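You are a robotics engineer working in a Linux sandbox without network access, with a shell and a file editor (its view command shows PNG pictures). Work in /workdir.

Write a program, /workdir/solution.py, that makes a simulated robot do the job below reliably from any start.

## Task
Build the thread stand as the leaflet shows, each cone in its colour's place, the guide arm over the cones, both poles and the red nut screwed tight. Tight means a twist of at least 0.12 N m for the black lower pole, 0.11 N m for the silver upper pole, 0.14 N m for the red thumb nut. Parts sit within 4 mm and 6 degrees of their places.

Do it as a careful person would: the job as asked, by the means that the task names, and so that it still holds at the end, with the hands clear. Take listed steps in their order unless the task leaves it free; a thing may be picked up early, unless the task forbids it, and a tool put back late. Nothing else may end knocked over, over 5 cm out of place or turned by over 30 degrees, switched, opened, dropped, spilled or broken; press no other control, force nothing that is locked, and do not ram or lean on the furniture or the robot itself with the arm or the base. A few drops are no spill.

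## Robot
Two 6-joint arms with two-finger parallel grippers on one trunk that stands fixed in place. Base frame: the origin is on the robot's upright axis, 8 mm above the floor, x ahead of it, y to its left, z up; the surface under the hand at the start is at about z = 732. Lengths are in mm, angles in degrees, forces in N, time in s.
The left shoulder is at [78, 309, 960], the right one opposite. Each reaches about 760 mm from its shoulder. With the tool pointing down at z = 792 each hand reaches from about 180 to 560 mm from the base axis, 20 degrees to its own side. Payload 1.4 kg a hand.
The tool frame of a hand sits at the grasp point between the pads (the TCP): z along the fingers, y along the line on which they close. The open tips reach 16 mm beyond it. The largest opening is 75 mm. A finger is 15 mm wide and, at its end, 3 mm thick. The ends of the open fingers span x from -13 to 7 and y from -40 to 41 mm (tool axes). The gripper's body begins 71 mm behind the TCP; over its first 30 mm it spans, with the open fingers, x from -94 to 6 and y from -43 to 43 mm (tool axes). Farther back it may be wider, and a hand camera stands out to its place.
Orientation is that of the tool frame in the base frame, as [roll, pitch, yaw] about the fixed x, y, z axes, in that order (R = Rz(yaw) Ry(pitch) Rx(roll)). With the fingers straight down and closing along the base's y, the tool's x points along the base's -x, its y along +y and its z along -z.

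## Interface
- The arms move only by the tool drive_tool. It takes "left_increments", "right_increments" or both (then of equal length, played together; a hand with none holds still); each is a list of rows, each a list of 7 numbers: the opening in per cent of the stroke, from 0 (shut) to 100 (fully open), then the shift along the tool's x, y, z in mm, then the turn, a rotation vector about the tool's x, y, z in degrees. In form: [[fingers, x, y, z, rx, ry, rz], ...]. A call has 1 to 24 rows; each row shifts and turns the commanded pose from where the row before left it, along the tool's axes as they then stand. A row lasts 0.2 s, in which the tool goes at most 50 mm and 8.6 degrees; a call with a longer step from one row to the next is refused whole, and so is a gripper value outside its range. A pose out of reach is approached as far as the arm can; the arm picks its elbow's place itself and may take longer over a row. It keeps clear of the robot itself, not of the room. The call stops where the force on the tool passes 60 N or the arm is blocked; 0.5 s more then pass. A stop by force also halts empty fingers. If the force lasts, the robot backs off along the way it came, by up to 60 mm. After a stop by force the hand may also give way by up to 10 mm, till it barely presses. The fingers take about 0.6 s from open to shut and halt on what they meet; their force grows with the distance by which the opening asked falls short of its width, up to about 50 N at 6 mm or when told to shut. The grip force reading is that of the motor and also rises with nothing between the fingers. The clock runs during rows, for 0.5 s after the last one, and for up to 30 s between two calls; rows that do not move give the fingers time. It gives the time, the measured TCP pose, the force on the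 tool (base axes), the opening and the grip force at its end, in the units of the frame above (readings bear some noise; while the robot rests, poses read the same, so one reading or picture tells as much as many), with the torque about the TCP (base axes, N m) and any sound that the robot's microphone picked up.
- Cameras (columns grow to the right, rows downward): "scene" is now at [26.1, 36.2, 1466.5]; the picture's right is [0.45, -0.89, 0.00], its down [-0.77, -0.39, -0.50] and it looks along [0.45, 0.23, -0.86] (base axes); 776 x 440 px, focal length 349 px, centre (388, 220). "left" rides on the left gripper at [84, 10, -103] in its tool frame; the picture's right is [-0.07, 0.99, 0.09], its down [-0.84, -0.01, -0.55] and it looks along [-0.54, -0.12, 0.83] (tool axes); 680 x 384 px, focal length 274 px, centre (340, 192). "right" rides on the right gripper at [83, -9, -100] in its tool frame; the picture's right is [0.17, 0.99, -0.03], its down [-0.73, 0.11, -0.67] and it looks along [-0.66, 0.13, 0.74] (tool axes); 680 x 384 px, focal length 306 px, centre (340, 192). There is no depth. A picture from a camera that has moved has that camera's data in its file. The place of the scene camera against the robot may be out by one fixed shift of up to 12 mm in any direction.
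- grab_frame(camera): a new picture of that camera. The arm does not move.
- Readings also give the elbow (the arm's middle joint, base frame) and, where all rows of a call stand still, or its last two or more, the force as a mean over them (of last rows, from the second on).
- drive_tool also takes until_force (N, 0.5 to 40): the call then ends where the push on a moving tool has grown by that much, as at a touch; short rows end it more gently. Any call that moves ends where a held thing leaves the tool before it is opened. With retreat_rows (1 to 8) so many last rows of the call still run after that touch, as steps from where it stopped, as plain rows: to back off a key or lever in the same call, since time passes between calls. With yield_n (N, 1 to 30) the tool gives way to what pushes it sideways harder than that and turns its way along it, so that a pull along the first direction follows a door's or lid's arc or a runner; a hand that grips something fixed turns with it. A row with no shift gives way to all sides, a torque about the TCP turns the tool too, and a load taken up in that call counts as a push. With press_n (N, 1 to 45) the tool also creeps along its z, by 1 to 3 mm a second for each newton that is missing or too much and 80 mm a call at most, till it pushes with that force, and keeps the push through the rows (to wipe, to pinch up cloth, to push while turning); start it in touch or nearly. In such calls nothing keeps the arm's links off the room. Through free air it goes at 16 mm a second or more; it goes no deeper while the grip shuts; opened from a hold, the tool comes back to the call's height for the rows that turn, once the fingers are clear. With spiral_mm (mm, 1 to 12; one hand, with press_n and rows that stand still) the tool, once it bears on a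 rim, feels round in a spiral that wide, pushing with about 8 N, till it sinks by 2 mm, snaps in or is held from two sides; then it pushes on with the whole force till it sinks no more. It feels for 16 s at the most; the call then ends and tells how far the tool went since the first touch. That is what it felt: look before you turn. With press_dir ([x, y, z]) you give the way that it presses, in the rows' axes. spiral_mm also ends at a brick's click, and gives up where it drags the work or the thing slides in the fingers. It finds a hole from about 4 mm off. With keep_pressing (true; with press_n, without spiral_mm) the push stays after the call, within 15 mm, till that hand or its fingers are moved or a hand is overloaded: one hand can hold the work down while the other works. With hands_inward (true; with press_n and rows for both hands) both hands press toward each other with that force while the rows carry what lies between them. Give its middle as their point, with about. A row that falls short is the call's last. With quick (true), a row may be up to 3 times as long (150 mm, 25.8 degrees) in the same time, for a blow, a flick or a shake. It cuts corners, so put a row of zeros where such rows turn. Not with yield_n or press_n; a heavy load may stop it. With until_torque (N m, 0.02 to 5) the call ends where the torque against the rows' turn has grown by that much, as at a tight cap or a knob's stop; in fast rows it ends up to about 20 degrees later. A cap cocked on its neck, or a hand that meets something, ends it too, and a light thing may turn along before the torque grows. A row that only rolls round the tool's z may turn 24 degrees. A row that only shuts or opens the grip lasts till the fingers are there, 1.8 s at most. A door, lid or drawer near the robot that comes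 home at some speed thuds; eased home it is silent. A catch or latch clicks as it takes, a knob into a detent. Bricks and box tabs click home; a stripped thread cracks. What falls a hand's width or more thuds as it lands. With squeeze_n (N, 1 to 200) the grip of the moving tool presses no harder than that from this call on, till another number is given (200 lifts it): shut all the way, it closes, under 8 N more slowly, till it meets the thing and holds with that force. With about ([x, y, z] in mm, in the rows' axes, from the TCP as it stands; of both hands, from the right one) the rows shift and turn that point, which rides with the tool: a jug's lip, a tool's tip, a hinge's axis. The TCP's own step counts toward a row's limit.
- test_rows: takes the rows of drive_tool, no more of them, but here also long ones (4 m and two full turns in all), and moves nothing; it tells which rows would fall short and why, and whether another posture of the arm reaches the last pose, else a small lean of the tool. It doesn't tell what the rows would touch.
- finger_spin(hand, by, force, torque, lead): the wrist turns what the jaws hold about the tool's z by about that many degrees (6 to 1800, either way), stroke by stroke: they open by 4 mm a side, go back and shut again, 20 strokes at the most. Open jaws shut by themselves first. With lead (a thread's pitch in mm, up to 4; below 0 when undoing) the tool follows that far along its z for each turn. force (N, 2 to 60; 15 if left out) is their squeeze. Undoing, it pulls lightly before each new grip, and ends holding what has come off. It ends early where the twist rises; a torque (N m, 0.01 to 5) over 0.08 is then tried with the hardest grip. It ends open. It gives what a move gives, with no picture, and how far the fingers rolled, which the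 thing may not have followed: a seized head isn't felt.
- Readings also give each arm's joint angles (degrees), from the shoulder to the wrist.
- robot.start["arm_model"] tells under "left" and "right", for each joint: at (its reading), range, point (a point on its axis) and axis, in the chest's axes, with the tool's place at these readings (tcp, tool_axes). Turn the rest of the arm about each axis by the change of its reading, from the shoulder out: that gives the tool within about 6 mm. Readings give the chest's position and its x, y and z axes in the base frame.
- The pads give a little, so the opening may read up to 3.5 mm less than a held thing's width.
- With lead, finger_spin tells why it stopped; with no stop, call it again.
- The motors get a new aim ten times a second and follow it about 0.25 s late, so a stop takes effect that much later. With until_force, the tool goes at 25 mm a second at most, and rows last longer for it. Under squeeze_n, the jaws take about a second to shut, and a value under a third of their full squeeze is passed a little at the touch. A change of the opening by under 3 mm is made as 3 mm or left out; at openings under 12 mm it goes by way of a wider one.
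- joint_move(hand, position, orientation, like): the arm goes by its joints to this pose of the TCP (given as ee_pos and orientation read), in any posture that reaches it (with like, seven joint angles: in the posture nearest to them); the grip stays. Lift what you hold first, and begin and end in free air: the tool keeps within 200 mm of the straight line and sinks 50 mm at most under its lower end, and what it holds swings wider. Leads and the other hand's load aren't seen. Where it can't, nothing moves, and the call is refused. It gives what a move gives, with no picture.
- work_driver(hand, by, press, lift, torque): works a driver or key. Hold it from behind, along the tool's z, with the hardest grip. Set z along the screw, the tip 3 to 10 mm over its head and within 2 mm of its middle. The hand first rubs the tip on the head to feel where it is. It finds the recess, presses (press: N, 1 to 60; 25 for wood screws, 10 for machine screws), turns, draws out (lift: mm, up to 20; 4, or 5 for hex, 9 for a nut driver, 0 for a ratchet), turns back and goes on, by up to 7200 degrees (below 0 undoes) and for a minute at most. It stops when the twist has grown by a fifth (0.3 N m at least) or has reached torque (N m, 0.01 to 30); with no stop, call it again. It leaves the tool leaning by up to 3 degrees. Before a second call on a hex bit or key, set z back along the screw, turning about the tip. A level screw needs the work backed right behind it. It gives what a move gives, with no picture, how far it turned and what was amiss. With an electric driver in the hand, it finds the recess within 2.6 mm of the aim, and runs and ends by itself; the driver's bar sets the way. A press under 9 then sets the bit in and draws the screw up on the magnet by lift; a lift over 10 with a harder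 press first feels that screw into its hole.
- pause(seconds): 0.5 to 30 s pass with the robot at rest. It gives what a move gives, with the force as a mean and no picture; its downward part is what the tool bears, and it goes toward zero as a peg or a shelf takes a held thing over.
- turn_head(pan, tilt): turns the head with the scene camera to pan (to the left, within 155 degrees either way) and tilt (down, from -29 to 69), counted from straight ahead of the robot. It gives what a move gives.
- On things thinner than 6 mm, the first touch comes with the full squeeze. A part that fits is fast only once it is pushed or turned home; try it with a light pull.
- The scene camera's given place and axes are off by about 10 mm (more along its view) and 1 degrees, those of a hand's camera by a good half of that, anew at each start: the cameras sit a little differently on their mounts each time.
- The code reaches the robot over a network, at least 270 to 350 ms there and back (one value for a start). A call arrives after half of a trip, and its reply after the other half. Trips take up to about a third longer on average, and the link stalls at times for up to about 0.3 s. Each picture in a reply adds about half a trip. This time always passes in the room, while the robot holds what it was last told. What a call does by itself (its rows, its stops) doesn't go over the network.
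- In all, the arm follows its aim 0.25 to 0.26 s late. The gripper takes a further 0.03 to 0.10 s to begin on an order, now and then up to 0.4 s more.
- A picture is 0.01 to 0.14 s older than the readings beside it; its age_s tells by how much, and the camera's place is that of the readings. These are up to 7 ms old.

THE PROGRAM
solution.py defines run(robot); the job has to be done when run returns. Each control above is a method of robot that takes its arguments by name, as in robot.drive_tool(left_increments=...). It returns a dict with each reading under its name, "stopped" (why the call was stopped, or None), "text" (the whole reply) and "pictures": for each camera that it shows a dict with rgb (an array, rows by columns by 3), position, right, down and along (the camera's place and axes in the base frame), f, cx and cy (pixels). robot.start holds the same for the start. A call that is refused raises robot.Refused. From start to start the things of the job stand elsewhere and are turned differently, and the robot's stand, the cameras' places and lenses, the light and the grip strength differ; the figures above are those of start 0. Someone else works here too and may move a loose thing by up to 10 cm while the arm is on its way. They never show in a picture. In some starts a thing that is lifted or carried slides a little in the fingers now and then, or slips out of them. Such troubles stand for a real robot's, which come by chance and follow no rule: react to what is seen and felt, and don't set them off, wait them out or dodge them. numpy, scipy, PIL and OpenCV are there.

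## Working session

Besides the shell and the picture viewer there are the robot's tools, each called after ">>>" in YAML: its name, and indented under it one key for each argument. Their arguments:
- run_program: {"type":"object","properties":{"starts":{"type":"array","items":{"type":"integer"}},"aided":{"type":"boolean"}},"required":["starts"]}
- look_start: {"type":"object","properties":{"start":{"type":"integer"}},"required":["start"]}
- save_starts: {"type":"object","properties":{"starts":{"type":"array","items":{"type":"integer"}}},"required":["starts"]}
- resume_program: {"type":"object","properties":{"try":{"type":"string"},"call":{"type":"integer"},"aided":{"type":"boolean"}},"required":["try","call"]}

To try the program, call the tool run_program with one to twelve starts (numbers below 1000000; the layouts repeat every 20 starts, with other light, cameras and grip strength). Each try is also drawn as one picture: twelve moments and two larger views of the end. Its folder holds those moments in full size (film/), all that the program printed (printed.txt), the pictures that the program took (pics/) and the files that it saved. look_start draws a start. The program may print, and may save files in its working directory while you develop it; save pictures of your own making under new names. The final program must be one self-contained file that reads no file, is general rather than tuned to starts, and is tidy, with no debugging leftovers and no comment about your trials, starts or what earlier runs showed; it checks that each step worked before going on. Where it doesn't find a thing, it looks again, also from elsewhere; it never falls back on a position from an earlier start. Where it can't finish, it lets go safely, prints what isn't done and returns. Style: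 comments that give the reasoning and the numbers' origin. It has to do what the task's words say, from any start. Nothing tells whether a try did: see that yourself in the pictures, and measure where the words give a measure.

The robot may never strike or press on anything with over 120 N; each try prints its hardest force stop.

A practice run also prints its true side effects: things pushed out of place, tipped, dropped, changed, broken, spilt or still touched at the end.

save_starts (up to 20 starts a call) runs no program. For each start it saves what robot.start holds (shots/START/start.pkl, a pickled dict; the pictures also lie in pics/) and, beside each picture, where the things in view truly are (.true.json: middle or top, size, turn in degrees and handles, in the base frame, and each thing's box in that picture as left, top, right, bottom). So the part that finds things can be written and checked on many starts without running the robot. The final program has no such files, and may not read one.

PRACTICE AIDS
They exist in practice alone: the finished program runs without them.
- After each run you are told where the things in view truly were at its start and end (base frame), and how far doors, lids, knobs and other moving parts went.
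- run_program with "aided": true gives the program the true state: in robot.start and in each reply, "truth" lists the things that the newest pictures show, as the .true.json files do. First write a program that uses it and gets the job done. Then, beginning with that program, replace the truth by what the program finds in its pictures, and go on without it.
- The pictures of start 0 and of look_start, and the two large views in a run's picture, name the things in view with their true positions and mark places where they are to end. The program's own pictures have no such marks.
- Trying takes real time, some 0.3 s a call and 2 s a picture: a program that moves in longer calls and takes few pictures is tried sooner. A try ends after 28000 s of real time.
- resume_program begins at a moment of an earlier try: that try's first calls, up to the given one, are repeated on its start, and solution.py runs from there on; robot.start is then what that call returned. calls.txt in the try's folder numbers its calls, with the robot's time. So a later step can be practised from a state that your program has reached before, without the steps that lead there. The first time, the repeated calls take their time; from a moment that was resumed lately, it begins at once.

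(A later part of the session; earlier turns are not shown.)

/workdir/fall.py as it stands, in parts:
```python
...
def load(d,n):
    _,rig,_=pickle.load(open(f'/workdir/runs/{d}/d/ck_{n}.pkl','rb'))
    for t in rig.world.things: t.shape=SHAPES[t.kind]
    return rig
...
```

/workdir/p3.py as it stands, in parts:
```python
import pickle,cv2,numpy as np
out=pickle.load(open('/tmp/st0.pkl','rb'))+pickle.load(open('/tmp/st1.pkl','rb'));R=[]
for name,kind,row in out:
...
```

```bash
cd /workdir && cat src/b_shapes.py && sed -n 330,430p src/e_find.py
```

```text
class Shape:
    """Solids, and the edges by which a camera knows them: the sides of round solids,
    circles (r, z, x, y) and straight lines. Faint edges help a fit but prove nothing."""

    def __init__(self, solids, sides=(), circles=(), lines=(), faint=(), step=5.0):
        self.solids, self.lines = solids, [(np.array(line, float), True) for line in lines]
        self.sides = [(s, True) for s in sides] + [(s, False) for s in faint if isinstance(s, Round)]
        self.circles = [(c, True) for c in circles] + [(c, False) for c in faint if not isinstance(c, Round)]
        self.clouds = [s.cloud(step) for s in solids]
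        self.cloud = np.vstack(self.clouds)
        self.low, self.high = self.cloud.min(0), self.cloud.max(0)
        self.middle = (self.low + self.high) / 2
        self.radius = norm(self.cloud - self.middle, axis=1).max()

    def distance(self, P):
        return np.min([s.distance(P) for s in self.solids], axis=0)

    def hides(self, P, eye, grow):
        hidden = np.zeros(len(P), bool)
        near = norm(np.cross(unit(P - eye), self.middle - eye), axis=1) < self.radius + grow + 1
        if near.any():
            hidden[near] = np.any([s.hides(P[near], eye, grow) for s in self.solids], axis=0)
        return hidden

    def edges(self, eye, pixel):
        """Points on the edges as seen from eye, their tangents, and which must show.
        pixel is the size of one in mm; circles of only a few are left out."""
        lines, found, step = list(self.lines), [], max(3.5 * pixel, self.radius / 22)
        for s, sure in self.sides:
            e = eye - s.at
            graze = (s.r0 + s.slope * (e[2] - s.z0)) / max(np.hypot(e[0], e[1]), 1e-6)
            if abs(graze) < 0.95:
                for a in np.arctan2(e[1], e[0]) + np.array([-1, 1]) * np.arccos(graze):
                    out = np.array([np.cos(a), np.sin(a), 0])
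                    lines.append((s.at + [out * s.r0 + Z * s.z0, out * s.r1 + Z * s.z1], sure))
        for (a, b), sure in lines:
            n = int(norm(b - a) / step) + 1
            found.append((a + np.outer((np.arange(n) + 0.5) / n, b - a), np.tile(unit(b - a), (n, 1)), [sure] * n))
        for (r, z, *at), sure in self.circles:
            P = ring(r, z, int(max(np.clip(3 * r / pixel, 10, 20), 2 * np.pi * r / step)) * (r > min(2 * pixel, 6)))
            found.append((P + [*(at or (0, 0)), 0], np.cross(Z, P) / r, np.full(len(P), sure)))
        return [np.concatenate(column) for column in zip(*found)]


def rim(outline, heights, trim=4.0):
    """The straight edges of an outline at some heights, without their rounded corners."""
    lines = []
    for a, b in zip(np.array(outline, float), np.roll(outline, -1, axis=0)):
        lines += [((*(a + trim * unit(b - a)), z), (*(b - trim * unit(b - a)), z)) for z in heights]
    return lines


def lathe(profile, sides, circles, faint=(), faint_sides=()):
    solids = [Round(*piece) for piece in profile]
    return Shape(solids, [solids[i] for i in sides], circles, (), [*faint, *(solids[i] for i in faint_sides)], 4.0)


# ----------------------------------------------------------------------------
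# The kit, measured by fitting these outlines to close pictures. A kit's size
# differs by some percent as a whole; that factor is estimated with the poses.
# Each part's origin is in the middle of its underside, z up.
# ----------------------------------------------------------------------------
FOOT_TOP, BOSS_TOP, STUD_TOP = 18.7, 28.4, 40.0
FOOT_HOLES = [(k * 84.2, -27.5) for k in (-1, 0, 1)]     # left to right, as the leaflet shows them
FOOT_STUD = (0.0, 45.9)
RACK_TOP, RACK_BLOCK_TOP = 20.9, 45.4
RACK_SPINDLES = [(x, -2.3, 7.5) for x in (-71.7, -23.9, 23.9)]
GUIDE_TOP, GUIDE_HUB_TOP = 4.4, 18.5
GUIDE_HOLES = [(k * 84.2, -36.8) for k in (-1, 0, 1)]
GUIDE_HUB = (0.0, 36.8)
LOWER_SHOULDER, LOWER_TOP = 119.0, 130.0
UPPER_SHOULDER, UPPER_TOP = 99.3, 128.0
SPINDLE_LENGTH, EYELET_STEM = 104.5, 4.3
SPINDLE_REST, CENTRE_REST, CONE_REST = 3.4, 36.0, 22.8      # heights over the foot's underside, once built
# How far a screwed part goes down over its stud, and how much of that takes turning.
THREADS = {"lower pole": (11.6, 4.0), "upper pole": (9.4, 3.4), "nut": (9.6, 7.9)}
LEAFLET_UP = np.array([0, np.sin(30 * RAD), np.cos(30 * RAD)])   # it leans back by 30 degrees


def foot_shape():
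    outline = [(-129.2, -68.9), (129.2, -68.9), (129.2, 10.6), (28.7, 67.9), (-28.7, 67.9), (-129.2, 10.6)]
    boss = Round(13.0, FOOT_TOP, 10.4, BOSS_TOP, *FOOT_STUD)
    stud = Round(3.3, BOSS_TOP, 3.3, STUD_TOP, *FOOT_STUD)
    return Shape([slab(outline, 0, FOOT_TOP), boss, stud], [stud], [(3.6, FOOT_TOP, *at) for at in FOOT_HOLES],
                 rim(outline, (0.3, FOOT_TOP)),
                 [(13.0, FOOT_TOP, *FOOT_STUD), (10.4, BOSS_TOP, *FOOT_STUD), (2.9, STUD_TOP, *FOOT_STUD)], step=7.0)


def rack_shape():
    board = [(-100.4, -98.0), (100.4, -98.0), (100.4, 98.0), (-100.4, 98.0)]
    block = [(-88.9, -15.7), (41.2, -15.7), (41.2, 11.2), (-88.9, 11.2)]
    return Shape([slab(board, 0, RACK_TOP), slab(block, RACK_TOP, RACK_BLOCK_TOP)], (),
                 [(4.3, RACK_TOP, x, -69.2) for x, _, _ in RACK_SPINDLES],
                 rim(board, (0, RACK_TOP)) + rim(block, (RACK_TOP, RACK_BLOCK_TOP))[:2], step=8.0)


def guide_shape():
    hub = Round(10.3, 0, 10.3, GUIDE_HUB_TOP, *GUIDE_HUB)
    outline = [(-7.5, 30), (-7.5, -26.2), (-97.6, -26.2), (-97.6, -47.4), (97.6, -47.4), (97.6, -26.2),
               (7.5, -26.2), (7.5, 30)]
    return Shape([box(-97.6, 97.6, -47.4, -26.2, 0, GUIDE_TOP), box(-7.5, 7.5, -28, 30, 0, GUIDE_TOP), hub], [hub],
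                 [(4.3, GUIDE_TOP, *at) for at in GUIDE_HOLES]
                 + [(r, z, *GUIDE_HUB) for r, z in ((10.3, GUIDE_HUB_TOP), (3.8, GUIDE_HUB_TOP), (10.3, 0.2))],
                 rim(outline, (0, GUIDE_TOP))[:-2], step=4.0)


def on_leaflet(points):
    """Points given across and up the sheet, in the leaflet's frame."""
    points = np.array(points, float)
    return points[:, :1] * X + points[:, 1:] * LEAFLET_UP


def leaflet_shape():
    sheet = on_leaflet([(-223.5, 6), (223.5, 6), (223.5, 324.5), (-223.5, 324.5)])
    plan = on_leaflet([(114, 29.5), (206.5, 29.5), (206.5, 58.5), (170, 79.5), (150, 79.5), (114, 58.5)])
    lines = [line for corners in (sheet, plan) for line in zip(corners, np.roll(corners, -1, axis=0))]
    return Shape([Hull([*sheet, (-223.5, 165, 0), (223.5, 165, 0)])], lines=lines, step=14.0)


CONE = lathe([(25.5, 0, 25.0, 9.6), (27.5, 9.6, 21.5, 93.2), (21.5, 93.2, 13.8, 98.0), (13.8, 98.0, 13.0, 104.8)],
             [1], [(27.5, 9.6), (21.5, 93.2), (10.4, 104.8)], [(13.8, 98.0), (13.0, 104.8)])
SHAPES = {
    "foot": foot_shape(), "rack": rack_shape(), "guide arm": guide_shape(), "leaflet": leaflet_shape(),
    "teal cone": CONE, "orange cone": CONE, "cream cone": CONE,
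    "dish": lathe([(37.0, 0, 37.0, 3.5), (10.1, 3.5, 10.1, 16.5)], [], [(37.0, 0), (37.0, 3.5)],
                  [(10.1, 16.5), (4.0, 16.5)]),
    "centre": lathe([(20.2, 0, 15.1, 28.4)], [], [(15.1, 28.4), (3.8, 28.4)], [(20.2, 0)], [0]),
    "eyelet": lathe([(3.8, 0, 3.8, 4.3), (6.9, 4.3, 6.9, 13.0)], [1], [(6.9, 4.3), (6.9, 13.0)],
                    [(3.8, 0), (2.5, 13.6), (2.5, -0.1)], [0]),
    "nut": lathe([(8.0, 0, 8.0, 5.1), (14.5, 5.1, 14.5, 15.6)], [1], [(14.5, 5.1), (14.5, 15.6), (3.6, 15.6)],
                 [(8.0, 0)], [0]),
    "spindle": lathe([(3.7, 0, 3.7, SPINDLE_LENGTH)], [0], [], [(3.7, 0.6), (3.7, SPINDLE_LENGTH - 0.6)]),
    "lower pole": lathe([(8.25, 0, 8.25, LOWER_SHOULDER), (3.65, LOWER_SHOULDER, 3.65, LOWER_TOP)], [0, 1],
                        [(8.25, 0), (8.25, LOWER_SHOULDER)], [(3.65, LOWER_TOP - 0.6)]),
    "upper pole": lathe([(7.5, 0, 7.5, UPPER_SHOULDER), (3.65, UPPER_SHOULDER, 3.65, UPPER_TOP)], [0, 1],
                        [], [(7.5, 0), (7.5, UPPER_SHOULDER), (3.65, UPPER_TOP - 0.6)]),
}
CONES = ("teal cone", "orange cone", "cream cone")
STEEL = ("spindle", "upper pole")
RODS = (*STEEL, "lower pole")


def finger_shape(side):
    """A finger in tool axes, its pad at y = 0: a triangular plate, straight on the camera's
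    side. Its outline was triangulated from pictures at different openings."""
    cuts = [(15.0, -5.3, 0, 2.8), (-12.2, -29.5, 1, 7.7), (-44.8, -62.0, 4, 21.5), (-57.0, -94.0, 5, 23.0)]
    solids = [Hull([(x, side * y, z) for z, back, *faces in pair for x in (back, 5.4) for y in faces])
              for pair in zip(cuts, cuts[1:])]
    line = np.array([(5.3, 21.5, -44.8), (5.3, 7.7, -12.2), (5.4, 2.75, 15.1), (5.1, 0.2, 14.7), (-5.3, 0.15, 14.8),
                     (-17.8, 0.2, 1.0), (-36.2, 1.4, -19.2)]) * [1, side, 1]
    return Shape(solids, lines=list(zip(line, line[1:])), step=9.0)


# The rest of the robot, from the task's figures and from pictures of it; a little generous.
FINGERS = {side: finger_shape(side) for side in (-1, 1)}
PALM = Shape([box(-95, 8, -50, 50, -82, -55), Round(31, -190, 31, -82, -44, 0)], step=14.0)
HOUSING = Shape([Hull([(x, y, z) for x, z in ((88.5, -105), (102.5, -121.5), (82, -138.5), (68, -122))
                       for y in (-25, 25)]), box(-15, 75, -13, 13, -130, -117)], step=10.0)     # the camera on its rod
WRIST = Shape([box(-105, -30, -33, 33, 20, 106), box(-45, 38, -42, 42, -38, 45)], step=22.0)
FOREARM = Shape([box(-98, 35, -45, 45, -40, 70), box(-95, -25, -36, 36, 70, 245)], step=25.0)
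UPPER_ARM = Shape([Round(52, -40, 48, 264)], step=28.0)
TRUNK = Shape([box(-80, 160, -450, 450, 865, 895), Round(40, 895, 40, 1400, -45, 0),
               Round(55, 895, 55, 1010, 60, 300), Round(55, 895, 55, 1010, 60, -300)], step=18.0)
TIP_CORNERS = [(-5.3, 0, 15), (5.4, 0, 15)]
STROKE = 75.0


def likeliest_rod(world, shots, thing):
    """Breed random places and headings for a fallen rod near where it was sighted. Its height and slope follow,
    since it bears on something on either side of its middle. Returns the merit (0.6 to 1.2 for a real rod)
    and the pose of the best."""
    shape, scale, sighting, random = thing.shape, thing.scale(), thing.sighting, np.random.default_rng(0)
    marks, centre = np.linspace(2, shape.high[2] - 2, 16), level(thing.point(shape.middle))
    radii = scale * np.array([next(s.r0 for s in shape.solids if z < s.z1) for z in marks])
    along = scale * (marks - shape.middle[2])
    grid = centre + np.array(list(itertools.product(range(-130, 131, 2), range(-130, 131, 2), [0])))
    bed = bed_heights(world, thing, grid, radii[0]).reshape(131, 131)
    others = bodies_of([t for t in world.things if t is not thing and t.kind not in CARRIERS])
    greys = [~colour_mask(world, view, "rack") & ~paint(view, others, 2) for view, _ in shots]

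    def laid(middles, ways):
        P = middles[:, None] + ways[:, None] * along[:, None]
        heights = bed[tuple(np.clip((P - centre + 131) // 2, 0, 130).astype(int).T[:2])].T - radii[0] + radii
        slopes = (heights[:, None, 8:] - heights[:, :8, None]) / (along[8:] - along[:8, None])
        spans = (heights[:, :8, None] - slopes * along[:8, None]).reshape(len(P), -1)
        slope = slopes.reshape(len(P), -1)[np.arange(len(P)), spans.argmax(1)]
        return middles + np.outer(spans.max(1), Z), unit(ways + np.outer(slope, Z))

    places, ways = random.normal(size=(2, 20000, 3)) * (22, 22, 0)
    places, ways = centre + places, unit(ways)
    for width in (3, 2, 1.2, 0.6, 0.3, 0):
        middles, axes = laid(places, ways)
        P = middles[:, None] + axes[:, None] * along[:, None]
        merits = np.mean([rod_merits(view, grey, P, radii) for (view, _), grey in zip(shots, greys)], axis=0)
        if sighting is not None:
            merits *= 0.4 + 0.6 * np.minimum(sighting.changed[pixels_of(sighting, sighting.project(P))].mean(0) * 2, 1)
        best = np.repeat(np.argsort(-merits)[:30], 40)
        noise = width * random.normal(size=(3, len(best), 3)) * np.outer(np.arange(len(best)) % 40 > 0, (1, 1, 0))
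        places, ways = places[best] + noise[0] + 3 * noise[1, :, :1] * ways[best], unit(ways[best] + noise[2] / 50)
    # A spindle's ends are alike. It is easier to right if the far one counts as its top.
    middle, axis = middles[best[0]], axes[best[0]]
    flip = thing.kind == "spindle" and axis @ (unit(level(middle - ROOTS[nearest_hand(middle)])) + Z) < 0
    R = turn(swing(Z, -axis if flip else axis))
    return merits.max(), pose(R, middle - R @ shape.middle * scale)


def shot_of(world, view, thing):
    """A picture to be used after the arms have moved on, with all that may hide a thing in it."""
    view.camera = Still(view.camera)
    return view, [blocker for blocker in world.blockers() if blocker[3] is not thing]


def likeliest_pose(world, shots, kind, guesses):
    """Of some (pose, whether it leans on something), the one that suits some (view, blockers) best
    once it is fitted to them. Returns the share of its edges that show, the pose, and whether it leans."""
    belief, scale, results = world.belief, world.belief.x[world.size][0], []
    before, shape = (belief.x, belief.P), SHAPES[kind]
    for T, leaning in guesses:
        belief.x, belief.P = before[0].copy(), np.zeros_like(before[1])
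        spread = freedom(kind, T, 1 + shape.radius / 8, leaning) * (0.2 if is_fallen_rod(kind, T) else 1)
        thing = world.add(kind, world.table, inv(world.table.pose()) @ T, spread)
        support = covered = 0.0
        for view, blockers in shots:
            thing.loosen(lying(0.3, height=0))
            world.fit(view, [thing], blockers + [(shape, inv(thing.pose()), scale, thing)])
            support += thing.support / len(shots)
            covered += coverage(world, view, thing) / len(shots)
        # The right face leads by 0.1 to 0.4. A leaning pose can mimic any other, so it has to do clearly better.
        merit = support + covered - 0.12 * leaning + 0.04 * (tilt_of(T) < 5)
        results.append((merit, support, thing.pose(), leaning))
        world.forget(thing)
    belief.x, belief.P = before
    return max(results, key=lambda result: result[0], default=(0, 0, None, False))[1:]


def find_stud(world, shots, pole, T):
    """A lying pole's sides fit either way round. But its shaft looks the same all along, whereas its stud
    is rough and thin. Returns the pose on the axis of T that some (view, blockers) bear out best."""
    shaft, stud = pole.shape.solids
    marks, wide, scale = np.arange(-35, stud.z1 + 36), np.arange(-13, 14), pole.scale()
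    P, like_stud, like_shaft = apply(T, np.outer(marks * scale, Z)), 0.0, 0.0

    def excess(edges, radius):
        """How much more of some edges there is within a radius of the axis than just outside it."""
        return edges[np.abs(wide) <= radius].mean(0) - edges[np.abs(np.abs(wide) - radius - 3.5) < 2].mean(0)

    for view, blockers in shots:
        eye = view.camera.pose()[:3, 3]
        side = np.cross(T[:3, 2], unit(P.mean(0) - eye))
        strip = sample(view.rgb, view.project(P + np.outer(wide * scale, unit(side))[:, None])).mean(2)
        across, along = np.minimum(np.abs(np.gradient(np.log(strip + 10))), 0.05)      # 5 % a mm is a clear edge
        weight = norm(side) ** 2 * (view.inside(view.project(P)) & world.visible(P, eye, blockers))
        like_stud += weight * (excess(across, 4) + excess(along, 4))
        like_shaft += weight * (excess(across, 8) - 2 * excess(along, 4))

    def merit(way):
        z = apply(inv(way), P)[:, 2] / scale
        return like_shaft[(z > 0) & (z < shaft.z1 - 2)].mean() + like_stud[(z > shaft.z1 - 1) & (z < stud.z1)].mean()

    ways = (T, T @ pose(turn(X * 180), Z * stud.z1 * scale))
    debug(" stud", [max((round(float(merit(way @ pose(p=Z * slide))) * 20, 2), slide) for slide in range(-32, 33)) for way in ways])
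    return max((way @ pose(p=Z * slide) for way in ways for slide in range(-32, 33)), key=merit)


def possible_poses(world, shots, thing):
    """The ways in which a part can rest about where it is believed to be, for likeliest_pose."""
```

```bash
cd /workdir && cat src/g_look.py && cat full.py && cat f.sh build.sh
```

```text
# ----------------------------------------------------------------------------
# Looking around.
# ----------------------------------------------------------------------------
def watch(rig, hand, point, cost, reserved=()):
    """Bring a hand's camera to where it sees a point. cost(yaw, pitch, distance) ranks the
    viewpoints. Returns whether one could be reached."""
    world, arm = rig.world, rig.arms[hand]
    room, blockers = Room(world, hand, reserved=reserved), world.blockers([OTHER[hand]])
    options = itertools.product(heading(point - arm.root) + np.arange(-90, 91, 15), range(-30, 61, 15),
                                (170, 210, 260, 320, 390, 470))
    routes = 0
    for option in sorted(options, key=lambda option: cost(*option)):
        T = rig.viewpoint(hand, point, *option)
        q, eye = arm.solve(T), (T @ world.cameras[hand].relative())[:3, 3]
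        if joint_room(q) > 4 and q[2] > 42 and world.visible(point[None], eye, blockers)[0] and room.around(q) > 28:
            try:
                rig.go(hand, T)
                return True
            except NoWay:
                routes += 1
                if routes == 3:
                    break
    return False


def near(yaw, pitch, distance):
    """A cost for watch: how far a viewpoint is from this one."""
    return lambda y, p, d: abs(wrap(y - yaw)) + abs(p - pitch) + abs(d - distance) / 4


def face(rig, hand, thing, side, distance=230):
    """Bring a camera close to a thing, so many degrees aside of the arm's direction."""
    P = thing.point(thing.shape.cloud)
    top = level(P.mean(0)) + Z * (P[:, 2].max() + 3)
    top += 8 * unit(level(ROOTS[hand] - top))       # in front of a spindle that it may sit on
    return watch(rig, hand, top, near(heading(top - ROOTS[hand]) + side, 15, distance))


def look_at(rig, hand, thing, side, distance=230):
    """Whether a thing shows in a close picture."""
    return face(rig, hand, thing, side, distance) and thing in rig.look(hand).found


def confirm(rig, hand, thing):
    """Look at a thing from other sides until it shows."""
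    return any(thing in rig.world.things and look_at(rig, hand, thing, side) for side in (35, -35, 0))


def overlook(rig, pan=15):
    """A picture from the head, with all that it shows taken in. The arms and their shadows get out of the way first."""
    with suppress(Trouble):
        for hand in HANDS:
            rig.park(hand)
    if norm(np.subtract(rig.reply["head pan, tilt"], (pan, 57))) > 2:
        rig.call("turn_head", pan=pan, tilt=57)
    view = rig.picture("scene")
    if rig.world.unseen_height:
        find_table(rig.world, view)
    view.found = keep_up(rig.world, view)
    find_missing(rig.world, view)
    if pan == 15:
        note_changes(rig.world, view)
    return view


def close_shots(rig, thing):
    """Close pictures of a thing from three sides."""
    world, hand, shots = rig.world, nearest_hand(thing.pose()[:3, 3]), []
    rig.park(OTHER[hand])
    for side in (35, -35, 0):
        if face(rig, hand, thing, side, 210):
            view = rig.picture(hand)
            world.track(view)
            shots.append(shot_of(world, view, thing))
    return shots


def examine(rig, thing):
    """From afar, a fallen part can't be told from a standing one, nor always from clutter.
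    Keep the pose that suits close pictures best, if any does."""
    world, shots = rig.world, close_shots(rig, thing)
    support, T, leaning = likeliest_pose(world, shots, thing.kind, shots and possible_poses(world, shots, thing))
    debug("examined", thing.kind, "%.2f" % support, thing.point(thing.shape.middle), support and (apply(T, thing.shape.middle), round(tilt_of(T))), leaning)
    # Steel mirrors the table, which dims its edges, and most where it lies flat.
    if not support or support < (0.38 if is_fallen_rod(thing.kind, T) else 0.48 if thing.kind in STEEL else 0.6):
        world.dismiss(thing)
    else:
        if "pole" in thing.kind and on_its_side(T):
            T = find_stud(world, shots, thing, T)
        thing.put(world.table, inv(world.table.pose()) @ T, 0.25 * freedom(thing.kind, T, 5, leaning))
        thing.steady = thing.examined = True


def search_views(rig, kind):
    """Pictures of the whole table: from the head, then from the hands, first where the thing was missed."""
    world = rig.world
    for pan in (15, 15, 40, -15, 15):
        yield overlook(rig, pan)
    places = [world.missed[kind][1][:2, 3]] if kind in world.missed else []
    for place in places + [(x, y) for y in (550, 300, 50, -50, -250) for x in (350, 580)]:
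        point = np.array([*place, world.table_z() + 110])
        hand = nearest_hand(point)
        rig.park(OTHER[hand])
        if watch(rig, hand, point, near(heading(point - ROOTS[hand]), -15, 260)):
            yield rig.look(hand)


def look_for(rig, kind):
    """Search until all things of a kind are known for sure, standing or fallen, or all the table has been seen."""
    world, views, count = rig.world, search_views(rig, kind), KIT[kind]

    def doubtful():
        return [t for t in loose_parts(world) if t.kind == kind and not t.examined
                and (not t.steady or kind == "eyelet" or kind in world.missed)]

    while True:
        for thing in doubtful():
            examine(rig, thing)
        if len(world.all(kind)) >= count:
            return
        view = next(views, None)
        if view is None:
            world.phantoms.clear()      # one of them may have been real
            return
        if view.found and len(world.all(kind)) < count:
            find_fallen(world, view, kind)


def calibrate(rig, hand):
    """Show the arm's camera the known things from varied postures; that tells the arm's errors."""
    world, root = rig.world, ROOTS[hand]
    foot = world.one("foot").pose()[:3, 3]
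    own = [t.pose()[:3, 3] for t in world.things if t.kind in (CONES if hand == "left" else ("rack", "guide arm"))]
    own = np.mean(own or [foot], axis=0)
    matched = 0
    for share, yaw, pitch, distance in ((0.5, 0, -15, 280), (0.5, 30, 0, 280), (1, 0, 0, 210), (1, -30, -15, 210),
                                        (0, -45, 0, 210), (0, 0, 15, 210), (0, 45, 0, 210)):
        point = foot + share * (own - foot)
        if watch(rig, hand, point + Z * 110, near(heading(point - root) + yaw, pitch, distance)):
            view = rig.picture(hand)
            if rig.opening[hand] > 30 and world.fit_fingers(view, hand):
                rig.fingers(hand, 25)
                view = rig.picture(hand)
                world.fit_fingers(view, hand)
            matched += len(keep_up(world, view)) > 1
            if matched > 2:
                find_missing(world, view)
    rig.fingers(hand, STROKE)
    rig.park(hand)
    if matched < 4:
        raise Trouble("the %s camera's pictures don't agree with the head's" % hand)


def survey(rig):
    """Find the kit, learn the arms' errors and read the leaflet. Returns the cones from left to right."""
    world = rig.world
    if not world.table_patches:
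        view = world.view("scene", rig.robot.start["pictures"]["scene"])
        find_table(world, view)
        if find_one(world, view, "foot"):
            find_leaflet(world, view)       # it stands tall enough to be in an arm's way
    for hand in HANDS:
        rig.opening[hand] = STROKE
        rig.park(hand)
    for pan in (10, 35, -12):
        overlook(rig, pan)
    if not world.one("foot") or not world.one("leaflet"):
        raise Trouble("the foot or the leaflet doesn't show")
    for hand in HANDS:
        calibrate(rig, hand)
    world.unseen_height = 0.0
    orders = [read_colour_order(world, overlook(rig))]
    for hand, side in itertools.product(HANDS, (0, 30, -30)):
        if orders[-1] and orders.count(orders[-1]) > 1:
            break
        point = world.one("leaflet").point(on_leaflet([(0, 100)])[0] - 5 * Y)
        if watch(rig, hand, point, near(heading(point - ROOTS[hand]) + side, 30, 320)):
            view = rig.look(hand)
            if world.fit(view, [world.one("leaflet")], world.blockers()):
                orders.append(read_colour_order(world, view))
    else:
        raise Trouble("the cones' colours can't be read from the leaflet")
    for kind in KIT:
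        look_for(rig, kind)
    return orders[-1]
"""practice wrapper round core.build: log, overlays, checkpoints"""
import sys; sys.path.insert(0,'/workdir')
from dv import *
from rec import Rec
import core,traceback,builtins
S={}
def debug(*a):
    print(S['rig'].robot.n,*a,file=S['f'],flush=True)
def trace(rig,h,tag,thing,seat):
    r=rig.reply;extra=[l for l in r['text'].split('\n') if not l.startswith(('left','right','chest','head','t:')) and l.strip()]
    debug('  ',tag,turn(-Z*yaw_of(rig.arms[h].pose()))@(thing.point(thing.axis)-seat.entry()),'m %.2f'%(thing.match or 0),'F',r[h+'_force'],r[h+'_finger_gap'])
core.trace=trace;core.debug=debug;core.print=lambda *a:debug('!!',*a)
_ku=core.keep_up
def ku(w,v):
    before=list(w.things);f=_ku(w,v)
    if S:
        cv2.imwrite(f"d/o{S['rig'].robot.n:04d}.jpg",overlay(w,v),[1,88])
        gone=[(t.kind,t.pose()[:2,3].round().tolist()) for t in before if t not in w.things]
        if gone or not f: debug('forgot',gone,'found',len(f))
    return f
core.keep_up=ku
_rf=core.refit
def rf(w,v,t):
    A=t.pose();m=t.support;ok=_rf(w,v,t)
    if ok and S and (t.parent is not w.table or apart(A,t.pose())[0]>4): debug('refit',t.kind,'%.1f mm %.1f deg'%apart(A,t.pose()),'%.2f>%.2f'%(m,t.support))
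    return ok
core.refit=rf
_call=Rig.call
def call(self,c,**k):
    s=_call(self,c,**k);extra=[l for l in self.reply['text'].split('\n') if not l.startswith(('left','right','chest','head','t:')) and l.strip()]
    if extra: debug('  >',' | '.join(extra)[:160])
    return s
Rig.call=call
def ck(name):
    rig=S['rig'];robot=rig.robot;rig.robot=None;pickle.dump((robot.n,rig,S['res']),open(f'd/ck_{robot.n}.pkl','wb'));rig.robot=robot
    debug('== done',name,'t=%.0f'%rig.reply['t'],'real %.0f cpu %.0f'%(time.time()-S['t0'],time.process_time()))
class Enough(Exception): pass
def memo(f):
    def g(rig,*a,**k):
        i=S['i'];S['i']+=1
        if i<len(S['res']): return S['res'][i]
        if i>=S['upto']: raise Enough
        r=f(rig,*a,**k);S['res'].append(r)
        if i==0: debug(r,[(k,len(rig.world.all(k))) for k in KIT if len(rig.world.all(k))!=KIT[k]],'foot',rig.world.one('foot').pose()[:3,3],'size',rig.world.belief.x[rig.world.size])
        ck('%d %s'%(i,' '.join(getattr(x,'__name__',None) or getattr(x,'kind','') for x in a[:2])));return r
    return g
core.persist=memo(core.persist)
def start(robot,path=None,upto=99):
    if path:
        n,rig,res=pickle.load(open(path,'rb'));rig.robot=Rec(robot,n)
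        for t in rig.world.things: t.shape=SHAPES[t.kind]
    else: rig=Rig(Rec(robot));res=[]
    S.update(rig=rig,res=res,i=0,f=open('d/out.txt','w'),t0=time.time(),upto=upto);return rig
def go(robot,path=None,upto=99):
    rig=start(robot,path,upto)
    try:
        for _ in build(rig): pass
        debug('BUILT');print('built')
    except Enough: pass
    except Exception as e: debug('FAILED',traceback.format_exc()[-900:]);print('failed',S['i'],repr(e)[:150])
    try: clear_hands(rig,True);overlook(rig)
    except Exception as e: debug('END',repr(e))
    ck('end')
# forced slips, for practice: DROPS = step numbers in which the first carry loses its part
DROPS=set();RND=[None]
_play=Rig.play;_take=core.take;_go=Rig.go
def take(rig,thing,carry):
    _take(rig,thing,carry)
    if S['i']-1 in DROPS: DROPS.discard(S['i']-1);S['armed']=carry.hold.hand
def go_(self,hand,T):
    S['going']=True
    try: return _go(self,hand,T)
    finally: S['going']=False
def play(self,hand,rows,**o):
    if S.get('armed')==hand and S.get('going') and self.world.held(hand):
        S['armed']=None
        RND[0]=np.random.default_rng(self.robot.n+int(self.reply['t']*10))
        k=max(1,int(len(rows)*RND[0].uniform(0.15,0.9)));_play(self,hand,rows[:k]+[[min(100,self.arms[hand].gap/0.75+35)]+r[1:] for r in rows[k:k+1]+[[0]*7]*2]);_play(self,hand,[[0]*7])
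        t=self.world.held(hand);debug('DROP',t.kind,t.pose()[:3,3]-Z*self.world.table_z());return 'dropped'
    return _play(self,hand,rows,**o)
core.take=take;Rig.play=play;Rig.go=go_
HOVER=set()
def trace2(rig,h,tag,thing,seat):
    trace(rig,h,tag,thing,seat)
    if tag=='hover' and S['i']-1 in HOVER:
        HOVER.discard(S['i']-1);o=min(100,rig.arms[h].gap/0.75+20)
        _play(rig,h,[[o]+[0]*6]*3);_play(rig,h,[[0]*7]);debug('!! DROP at hover',thing.kind,rig.arms[h].gap)
core.trace=trace2
def drops(robot,steps,upto=99,path=None,hover=()):
    HOVER.update(hover);DROPS.update(steps);go(robot,path,upto)
# forced slides (as a wrong belief) and eyelets let go beside their seat
SLIDE=set();BESIDE=set();_take2=core.take;_leave=core.leave
def take2(rig,thing,carry):
    _take2(rig,thing,carry)
    if S['i']-1 in SLIDE:
        SLIDE.discard(S['i']-1);s=np.random.default_rng(rig.robot.n).uniform(5,27);thing.local=thing.local@pose(p=Z*s);debug('!! SLIDE %.0f'%s)
def leave2(rig,hand,seat,cameras):
    if S['i']-1 in BESIDE:
        BESIDE.discard(S['i']-1);r=np.random.default_rng(rig.robot.n);T=rig.arms[hand].pose();d=seat.on.pose()[:3,0]*r.uniform(2.5,6)*r.choice([-1,1])
        rig.line(hand,shifted(T,Z*9),shifted(T,Z*9+d),shifted(T,Z*5+d),step=3);debug('!! BESIDE %.1f'%norm(d))
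    _leave(rig,hand,seat,cameras)
core.take=take2;core.leave=leave2
def faults(robot,slide=(),beside=(),drop=(),upto=99,path=None):
    SLIDE.update(slide);BESIDE.update(beside);DROPS.update(drop);go(robot,path,upto)
# short runs without spindles..cones; the second stage of the eyelet check is always logged
def margins(world,shots,thing,seat):
    def merit(T):
        belief,scale=world.belief,thing.scale();before=(belief.x,belief.P);belief.x,belief.P=before[0].copy(),np.zeros_like(before[1])
        t=world.add('eyelet',world.table,inv(world.table.pose())@T,freedom('eyelet',T,2.2,False));m=0
        for view,bl in shots:
            t.loosen(lying(0.3,height=0));world.fit(view,[t],bl+[(t.shape,inv(t.pose()),scale,t)]);m+=(t.support+coverage(world,view,t))/len(shots)
        world.forget(t);belief.x,belief.P=before;return m
    return merit(seat.pose(thing,seat.free))-max(merit(pose(turn(Z*y)@turn(X*90),seat.entry()+Z*5.6)@pose(p=-Z*8.6)) for y in range(0,360,20))
def short(robot):
    _fr=core.fit_row;_ht=core.has_toppled
    core.fit_row=lambda rig,seats:_fr(rig,seats) if seats and seats[0].kind=='eyelet' else []
    def ht(rig,thing,seat,views):
        a=margins(rig.world,[shot_of(rig.world,v,thing) for v in views],thing,seat);shots=close_shots(rig,thing)
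        debug('!! MARGINS %.2f %.2f'%(a,margins(rig.world,shots,thing,seat)),len(shots))
        r=rig.robot;rig.robot=None;pickle.dump((rig,thing,seat,views,shots),open(f'd/sh_{r.n}.pkl','wb'));rig.robot=r
        return _ht(rig,thing,seat,views)
    core.has_toppled=ht
    faults(robot,(),(13,14,15))
# poles only, with forced drops; rack: the first spindle drags the rack
def poles(robot,drop=(6,),rack=False):
    _fr=core.fit_row;_g=core.grasp;todo=[rack]
    core.fit_row=lambda rig,seats:_fr(rig,seats[:2]) if rack and seats and seats[0].kind=='spindle' else []
    def g(rig,hand,thing):
        _g(rig,hand,thing)
        if thing.kind=='spindle' and todo[0]:
            todo[0]=False;r=np.random.default_rng(rig.robot.n);d=-rig.world.one('rack').pose()[:3,0]*r.uniform(22,34)
            rig.line(hand,shifted(rig.arms[hand].pose(),d),step=5);debug('!! RACK',d)
    core.grasp=g
    faults(robot,drop=drop,upto=9 if rack else 7)
#!/bin/bash
# f.sh [args of full.go]
cd /workdir; cat src/[a-y]_*.py > core.py; echo "import sys; sys.path.insert(0,'/workdir')
import full
def run(robot): full.go(robot,$1)" > solution.py; python3 -c "import full"; python3 -m pyflakes core.py 2>/dev/null | grep -v "'trace'\|'debug'"
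#!/bin/bash
# build.sh: the self-contained solution, without the practice log lines
cd /workdir; cat src/[a-y]_*.py > core.py; grep -vE '^\s*(debug|trace)\(' core.py > solution.py; python3 -c "import solution"; python3 -m pyflakes solution.py 2>/dev/null; awk 'length>120' solution.py; wc -l solution.py
```

```bash
cd /workdir && cat > p.py <<'E'
import pickle,numpy as np,cv2
rows=[]
for f in ('/tmp/st0.pkl','/tmp/st1.pkl'):
    for name,kind,ss in pickle.load(open(f,'rb')):
        if kind!='lower pole': continue
        ims=[]
        for rgb,w in ss:
            im=np.ascontiguousarray(np.clip(rgb,0,255).astype(np.uint8))
            w=np.asarray(w)
            im[:3]=(np.clip(w,0,1)*255)[None,:,None]*np.array([0,1,0])
            ims.append(im)
        while len(ims)<3: ims.append(np.zeros_like(ims[0]))
        r=np.hstack(ims);cv2.putText(r,str(name)[-22:],(2,68),0,0.4,(255,0,0),1);rows.append(r)
        print(name,r.shape,len(ss))
cv2.imwrite('m.png',np.vstack(rows)[...,::-1])
E
python3 p.py
```

```text
541 97 flipped (73, 1500, 3) 3
541 128 flipped (73, 1500, 3) 3
541 242  (73, 1500, 3) 3
543 98  (73, 1500, 3) 3
543 126 flipped (73, 1500, 3) 3
552 126  (73, 1500, 3) 3
552 158  (73, 1500, 3) 3
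545 111  (73, 1500, 3) 3
545 145 flipped (73, 1500, 3) 3
551 106  (73, 1500, 3) 3
551 132  (73, 1500, 3) 3
```

View /workdir/m.png

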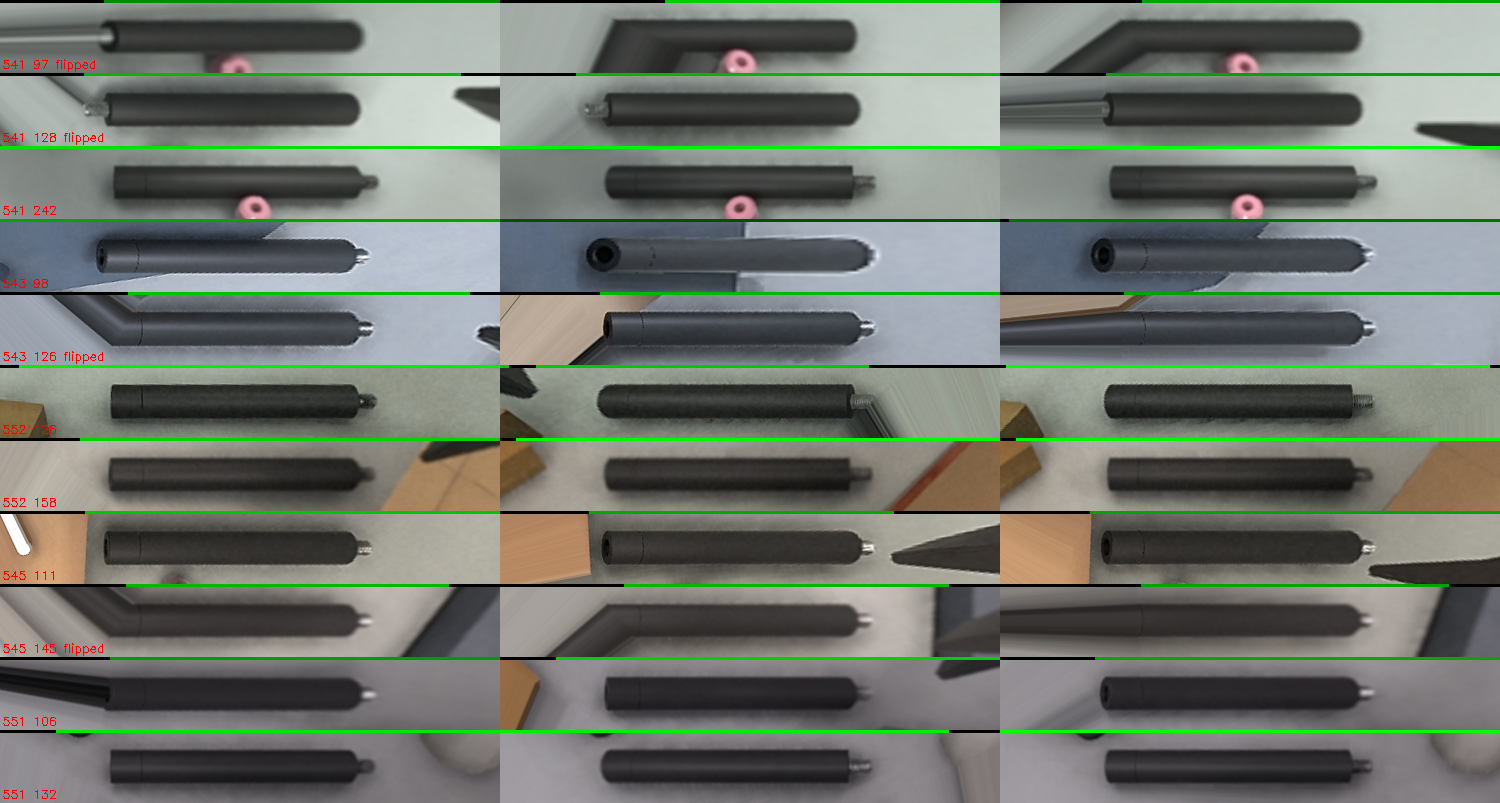

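```bash
cd /workdir && cat src/f_motion.py && sed -n 430,470p src/e_find.py && grep -n "def inside" -A6 src/*.py
```

```text
# ----------------------------------------------------------------------------
# Moving without touching anything.
# ----------------------------------------------------------------------------
class Trouble(Exception):
    """A step didn't work; the caller looks again and retries it."""


class NoWay(Trouble):
    """An arm has no free way to a pose; nothing has moved."""


class Room:
    """All that one arm has to keep clear of, as points, frozen at this moment."""

    def __init__(self, world, hand, without=(), close_work=False, reserved=()):
        """For close work the other arm is taken to be out of the way, and the fingers, which then move
        slowly and under the camera, need a third of the clearance. reserved: more bodies to avoid."""
        self.world, self.hand, self.arm, self.close_work = world, hand, world.arms[hand], close_work
        things = [t for t in world.things if t not in without and t.root().parent is not self.arm]
        # A thing that is missed may still be where it was, until it is found again.
        missed = [body for kind, body in world.missed.items() if len(world.all(kind)) < KIT[kind] and not close_work]
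        bodies = [*bodies_of(things), *missed, *reserved, *world.robot_bodies([] if close_work else [OTHER[hand]])]
        self.points = np.vstack([apply(T, shape.cloud * scale) for shape, T, scale in bodies])
        self.squares, self.floor = (self.points ** 2).sum(1), world.table_z() + world.unseen_height
        held = world.held(hand)
        self.load = [] if held is None or held in without else [(held.shape, held.relative(), held.scale())]

    def clearance(self, bodies, enough=60.0):
        """The least distance of some bodies from the room, or enough if it is more."""
        for shape, T, scale in bodies:
            middle = apply(T, shape.middle * scale)
            enough = min(enough, (shape.cloud @ T[2, :3]).min() * scale + T[2, 3] - self.floor)
            reach = shape.radius * scale + max(enough, 0)
            P = self.points[self.squares - self.points @ (2 * middle) < reach ** 2 - middle @ middle]
            P = apply(inv(T), P) / scale
            P = P[((P > shape.low - max(enough, 0)) & (P < shape.high + max(enough, 0))).all(1)]
            if len(P):
                enough = min(enough, shape.distance(P).min() * scale)
        return enough

    def around(self, q, gap=None, enough=60.0):
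        """The clearance of the arm and its load at these joint angles."""
        bodies = self.world.arm_bodies(self.hand, q, gap)[:-1]
        tool = bodies[2][1]
        if self.close_work:
            enough, bodies = 3 * self.clearance(bodies[:2], enough / 3), bodies[2:]
        return self.clearance(bodies + [(shape, tool @ T, scale) for shape, T, scale in self.load], enough)

    def along(self, poses, gap=None, enough=60.0):
        """The least clearance on straight lines through some tool poses; -99 if out of reach."""
        for A, B in zip(poses, poses[1:]):
            for share in np.linspace(0, 1, int(max(apart(A, B)) / 12) + 2):
                q = self.arm.solve(between(A, B, share))
                if joint_room(q) < 0:
                    return -99.0
                enough = self.around(q, gap, enough)
                if enough < 0:
                    return enough
        return enough

    def route(self, start, goal, margin):
        """Joint angles to pass on the way, found by growing a tree from both ends, or None.
        The margin that is asked grows from what there is at the ends."""
        ends = [(self.arm.pose(q)[:3, 3], min(0.7 * c, c - 1.5)) for q in (start, goal) for c in [self.around(q)]]
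        random, trees = np.random.default_rng(0), [[[start]], [[goal]]]

        def spare(q):
            at = self.arm.pose(q)[:3, 3]
            return self.around(q) - min(margin, *(least + 0.007 * margin * norm(at - end) for end, least in ends))

        def passable(a, b):
            length, done = np.abs(b - a) @ LEVERS, 0.0
            while done < length:
                more = spare(a + (b - a) * done / length)
                if more < 0:
                    return False
                done += more + 10
            return True

        def anywhere(wild):
            """Between the ends, with the shoulder leaning back, which lifts the hand and draws it in."""
            via = start + (goal - start) * np.clip(random.uniform(-0.3, 1.3), 0, 1)
            return via + wild * random.uniform(0.2, 1) * random.normal([0, -25, 0, 0, 0, 0], [20, 15, 20, 20, 15, 15])

        def onward(tree):
            """A short way on from a branch, mostly upward; that gets out of narrow places."""
            T = self.arm.pose(tree[random.integers(len(tree))][-1])
            return self.arm.solve(shifted(turned(T, Z * random.normal(0, 15), T[:3, 3]), random.normal(Z * 45, 40)))

        path = [start, goal] if passable(start, goal) else None
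        for attempt in range(400):
            if path:
                break
            via = onward(trees[attempt % 2]) if attempt > 30 and attempt % 3 else anywhere(min(1, 0.3 + attempt / 60))
            if joint_room(via) < 0 or spare(via) < 0:
                continue
            links = []
            for tree in trees:
                near = sorted(tree, key=lambda branch: np.abs(branch[-1] - via) @ LEVERS)[:3]
                link = next((branch for branch in near if passable(branch[-1], via)), None)
                if link:
                    tree.append(link + [via])
                    links.append(link)
            if len(links) == 2:
                path = links[0] + [via] + links[1][::-1]
        for i in range(len(path or ()) - 2, 0, -1):
            if passable(path[i - 1], path[i + 1]):
                del path[i]
        return path


LEVERS = np.array([700, 700, 500, 270, 200, 120]) * RAD     # mm that a degree of each joint moves the hand at most
SIGHT = unit([-0.35, 0, 0.94])      # in tool axes: where a hand's camera sees past the fingers
PARKED = {hand: pose(tool_turn(60 * side, 20), (200, 560 * side, 1030)) for hand, side in zip(HANDS, (1, -1))}


class Rig:
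    """The robot's controls, with every reply and picture passed on to the world."""

    def __init__(self, robot):
        self.robot, self.reply, self.world = robot, robot.start, World(robot.start)
        self.arms = self.world.arms
        self.opening = {hand: arm.gap for hand, arm in self.arms.items()}       # as last asked, in mm
        self.aims, self.holds = {}, {}

    def call(self, control, **arguments):
        try:
            self.reply = getattr(self.robot, control)(**arguments)
        except self.robot.Refused as refusal:
            raise Trouble("%s was refused: %s" % (control, refusal))
        for hand, arm in self.arms.items():
            arm.moved_to(read_pose(self.reply, hand))
            arm.gap = self.reply[hand + "_finger_gap"]
        return self.reply["stopped"]

    def picture(self, camera):
        return self.world.view(camera, self.robot.grab_frame(camera=camera)["pictures"][camera])

    def look(self, camera):
        view = self.picture(camera)
        view.found = keep_up(self.world, view)
        if view.found:
            find_missing(self.world, view)
        return view

    def rows(self, hand, angles):
        """The rows that lead through a series of joint readings."""
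        poses, opening = [link_frames(hand, q)[6] for q in angles], min(100.0, 100 * self.opening[hand] / STROKE)
        steps = [inv(A) @ B for A, B in zip(poses, poses[1:])]
        return np.round([[opening, *step[:3, 3], *turn_of(step[:3, :3])] for step in steps], 3).tolist()

    def play(self, hand, rows, **options):
        for first in range(0, len(rows), 24):
            if self.call("drive_tool", **{hand + "_increments": rows[first:first + 24]}, **options):
                break
        return self.reply["stopped"]

    def go(self, hand, T):
        """Take the tool to a pose by a free way. A narrow one is taken at half the speed, so as not to cut corners."""
        arm = self.arms[hand]
        goal = arm.solve(T)
        if joint_room(goal) < -2:
            raise NoWay("out of the %s arm's reach" % hand)
        room = Room(self.world, hand)
        for pace in (1.0, 0.5):
            path = room.route(arm.q, goal, 22 * pace)
            if path:
                break
        else:
            raise NoWay("no free way for the %s arm" % hand)
        angles = [self.aims.pop(hand, arm.q), arm.q]
        for a, b in zip(path, path[1:]):
            fine = [link_frames(hand, q)[6] for q in np.linspace(a, b, 9)]
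            steps = 8 / pace * max(np.max(np.divide(apart(A, B), (40, 8))) for A, B in zip(fine, fine[1:]))
            angles += list(np.linspace(a, b, int(steps) + 2)[1:])
        if self.play(hand, self.rows(hand, angles)):
            raise Trouble("the %s arm was stopped: %s" % (hand, self.reply["stopped"]))

    def line(self, hand, *goals, step=12.0, touching=False, **options):
        """Take the tool straight through some poses, step mm in a row. Returns why it was stopped, if it was.
        The soft arm presses with about 1.3 N for each mm that its aim lies beyond what it touches, so with
        touching that aim is remembered, and the next move begins by taking it back."""
        arm = self.arms[hand]
        angles = [self.aims.get(hand, arm.solve(arm.pose()))]
        for A, B in zip((arm.pose(angles[0]), *goals), goals):
            count = int(np.max(np.divide(apart(A, B), (step, min(1.5 * step, 7.5))))) + 1
            angles += [arm.solve(between(A, B, share)) for share in np.linspace(0, 1, count + 1)[1:]]
        if min(map(joint_room, angles[1:])) < min(-3, joint_room(arm.q) - 1):
            raise Trouble("out of the %s arm's reach" % hand)
        if self.aims.pop(hand, None) is not None or touching:
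            arm.strain()
        if not self.play(hand, self.rows(hand, angles), **options) and touching:
            self.aims[hand] = angles[-1]
        return self.reply["stopped"]

    def relax(self, hand):
        """Stop pressing, or the hand would spring forward as it lets go."""
        if hand in self.aims:
            self.line(hand, self.arms[hand].pose())

    def settle(self, hand, T, within=0.7, height=1.2):
        """Friction leaves the tool about a millimetre off its command, and a joint that breaks
        free overshoots, so add a part of what is missing until it is close, sideways and in height."""
        for _ in range(8):
            now = self.arms[hand].pose()
            if norm((T[:3, 3] - now[:3, 3]) / (within, within, height)) < 1 and apart(now, T)[1] < 1:
                break
            if self.line(hand, between(now, T, 0.7)):
                raise Trouble("the %s hand is blocked" % hand)

    def fingers(self, hand, opening, **options):
        self.opening[hand] = opening
        self.play(hand, [[min(100.0, 100 * opening / STROKE), 0, 0, 0, 0, 0, 0]], **options)
        return self.arms[hand].gap

    def park(self, hand):
        if apart(self.arms[hand].pose(), PARKED[hand])[0] > 60:
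            self.go(hand, PARKED[hand])

    def viewpoint(self, hand, point, yaw, pitch, distance):
        """The tool pose from which the hand's camera has a point well in its picture."""
        R = tool_turn(yaw, pitch)
        return pose(R, point - R @ (self.world.cameras[hand].relative()[:3, 3] + distance * SIGHT))
    """The ways in which a part can rest about where it is believed to be, for likeliest_pose."""
    kind, T, view = thing.kind, thing.pose(), shots[0][0]
    if kind in STEEL:
        merit, fallen = likeliest_rod(world, shots, thing)
        debug(" rod %.2f" % merit)
        merit *= within_reach(world, apply(fallen, thing.shape.middle), 12)     # the table's edge has stripes too
        return ([(fallen, abs(tilt_of(fallen) - 90) > 1)] * int(merit > 0.5)
                + [(T, False)] * int(tilt_of(T) < 5 and kind != "spindle"))
    blob = cv2.boundingRect(paint(view, bodies_of([thing])).astype(np.uint8))
    mask = colour_mask(world, view, kind).astype(np.float32) * (kind in COLOURS)
    turns = [turn(Z * heading(T[:3, 0]))] if kind in CARRIERS else resting_turns(kind, True)
    return [(T, True)] + [(T, False) for _, T in best_overlap(world, view, kind, mask, 0 * mask, blob, turns)]


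def find_by_change(world, view, kind):
    """White and steel have no colour of their own, so look for their shape in what has changed."""
    known = bodies_of([t for t in world.things if t.kind not in CARRIERS]) + world.robot_bodies()
    unknown = paint(view, known, 2) | ~world.backdrop[1]
    for T in guess_by_patches(world, view, kind, view.changed, unknown, True):
        thing = world.add(kind, world.table, inv(world.table.pose()) @ T, freedom(kind, T, 3))
        # A dropped rod rolls by up to 30 cm; a change much farther off is something else.
        if not is_phantom(world, thing) and (kind not in world.missed or apart(T, world.missed[kind][1])[0] < 450):
            view.camera, thing.sighting = Still(view.camera), view
            return thing
        world.forget(thing)
    return None


def find_one(world, view, kind, fallen=False):
    """Look in a picture for one more thing of a kind; add it to the world if it is there."""
    vague = kind in CARRIERS or fallen and kind not in COLOURS
    others = [t for t in world.things if t.kind not in CARRIERS or vague or t.kind == "rack" and kind in CONES]
    unknown = paint(view, bodies_of(others) + world.robot_bodies(), 1)
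    if kind == "centre" and not fallen:
        guesses = guess_centres(world, view, unknown)
    else:
        guesses = guess_by_patches(world, view, kind, colour_mask(world, view, kind), unknown, fallen)
    for T, leaning in itertools.product(guesses[:5], (False, True)[:1 + fallen]):
        # The rack's board is square, so its holes and block have to tell its front.
        spins = (0, 90, 180, 270) if kind == "rack" else (0,)
        spin = min(spins, key=lambda spin: abs(wrap(heading(T[:3, 1]) + spin)))
src/d_world.py:24:    def inside(self, uv, border=4):
src/d_world.py-25-        return ((uv > border) & (uv < self.size - 1 - border)).all(-1)
src/d_world.py-26-
src/d_world.py-27-    def on_plane(self, uv, z):
src/d_world.py-28-        """Where the rays through these pixels meet a level plane."""
src/d_world.py-29-        C = self.camera.pose()
src/d_world.py-30-        flat = (np.asarray(uv, float) - self.centre) / self.f
```

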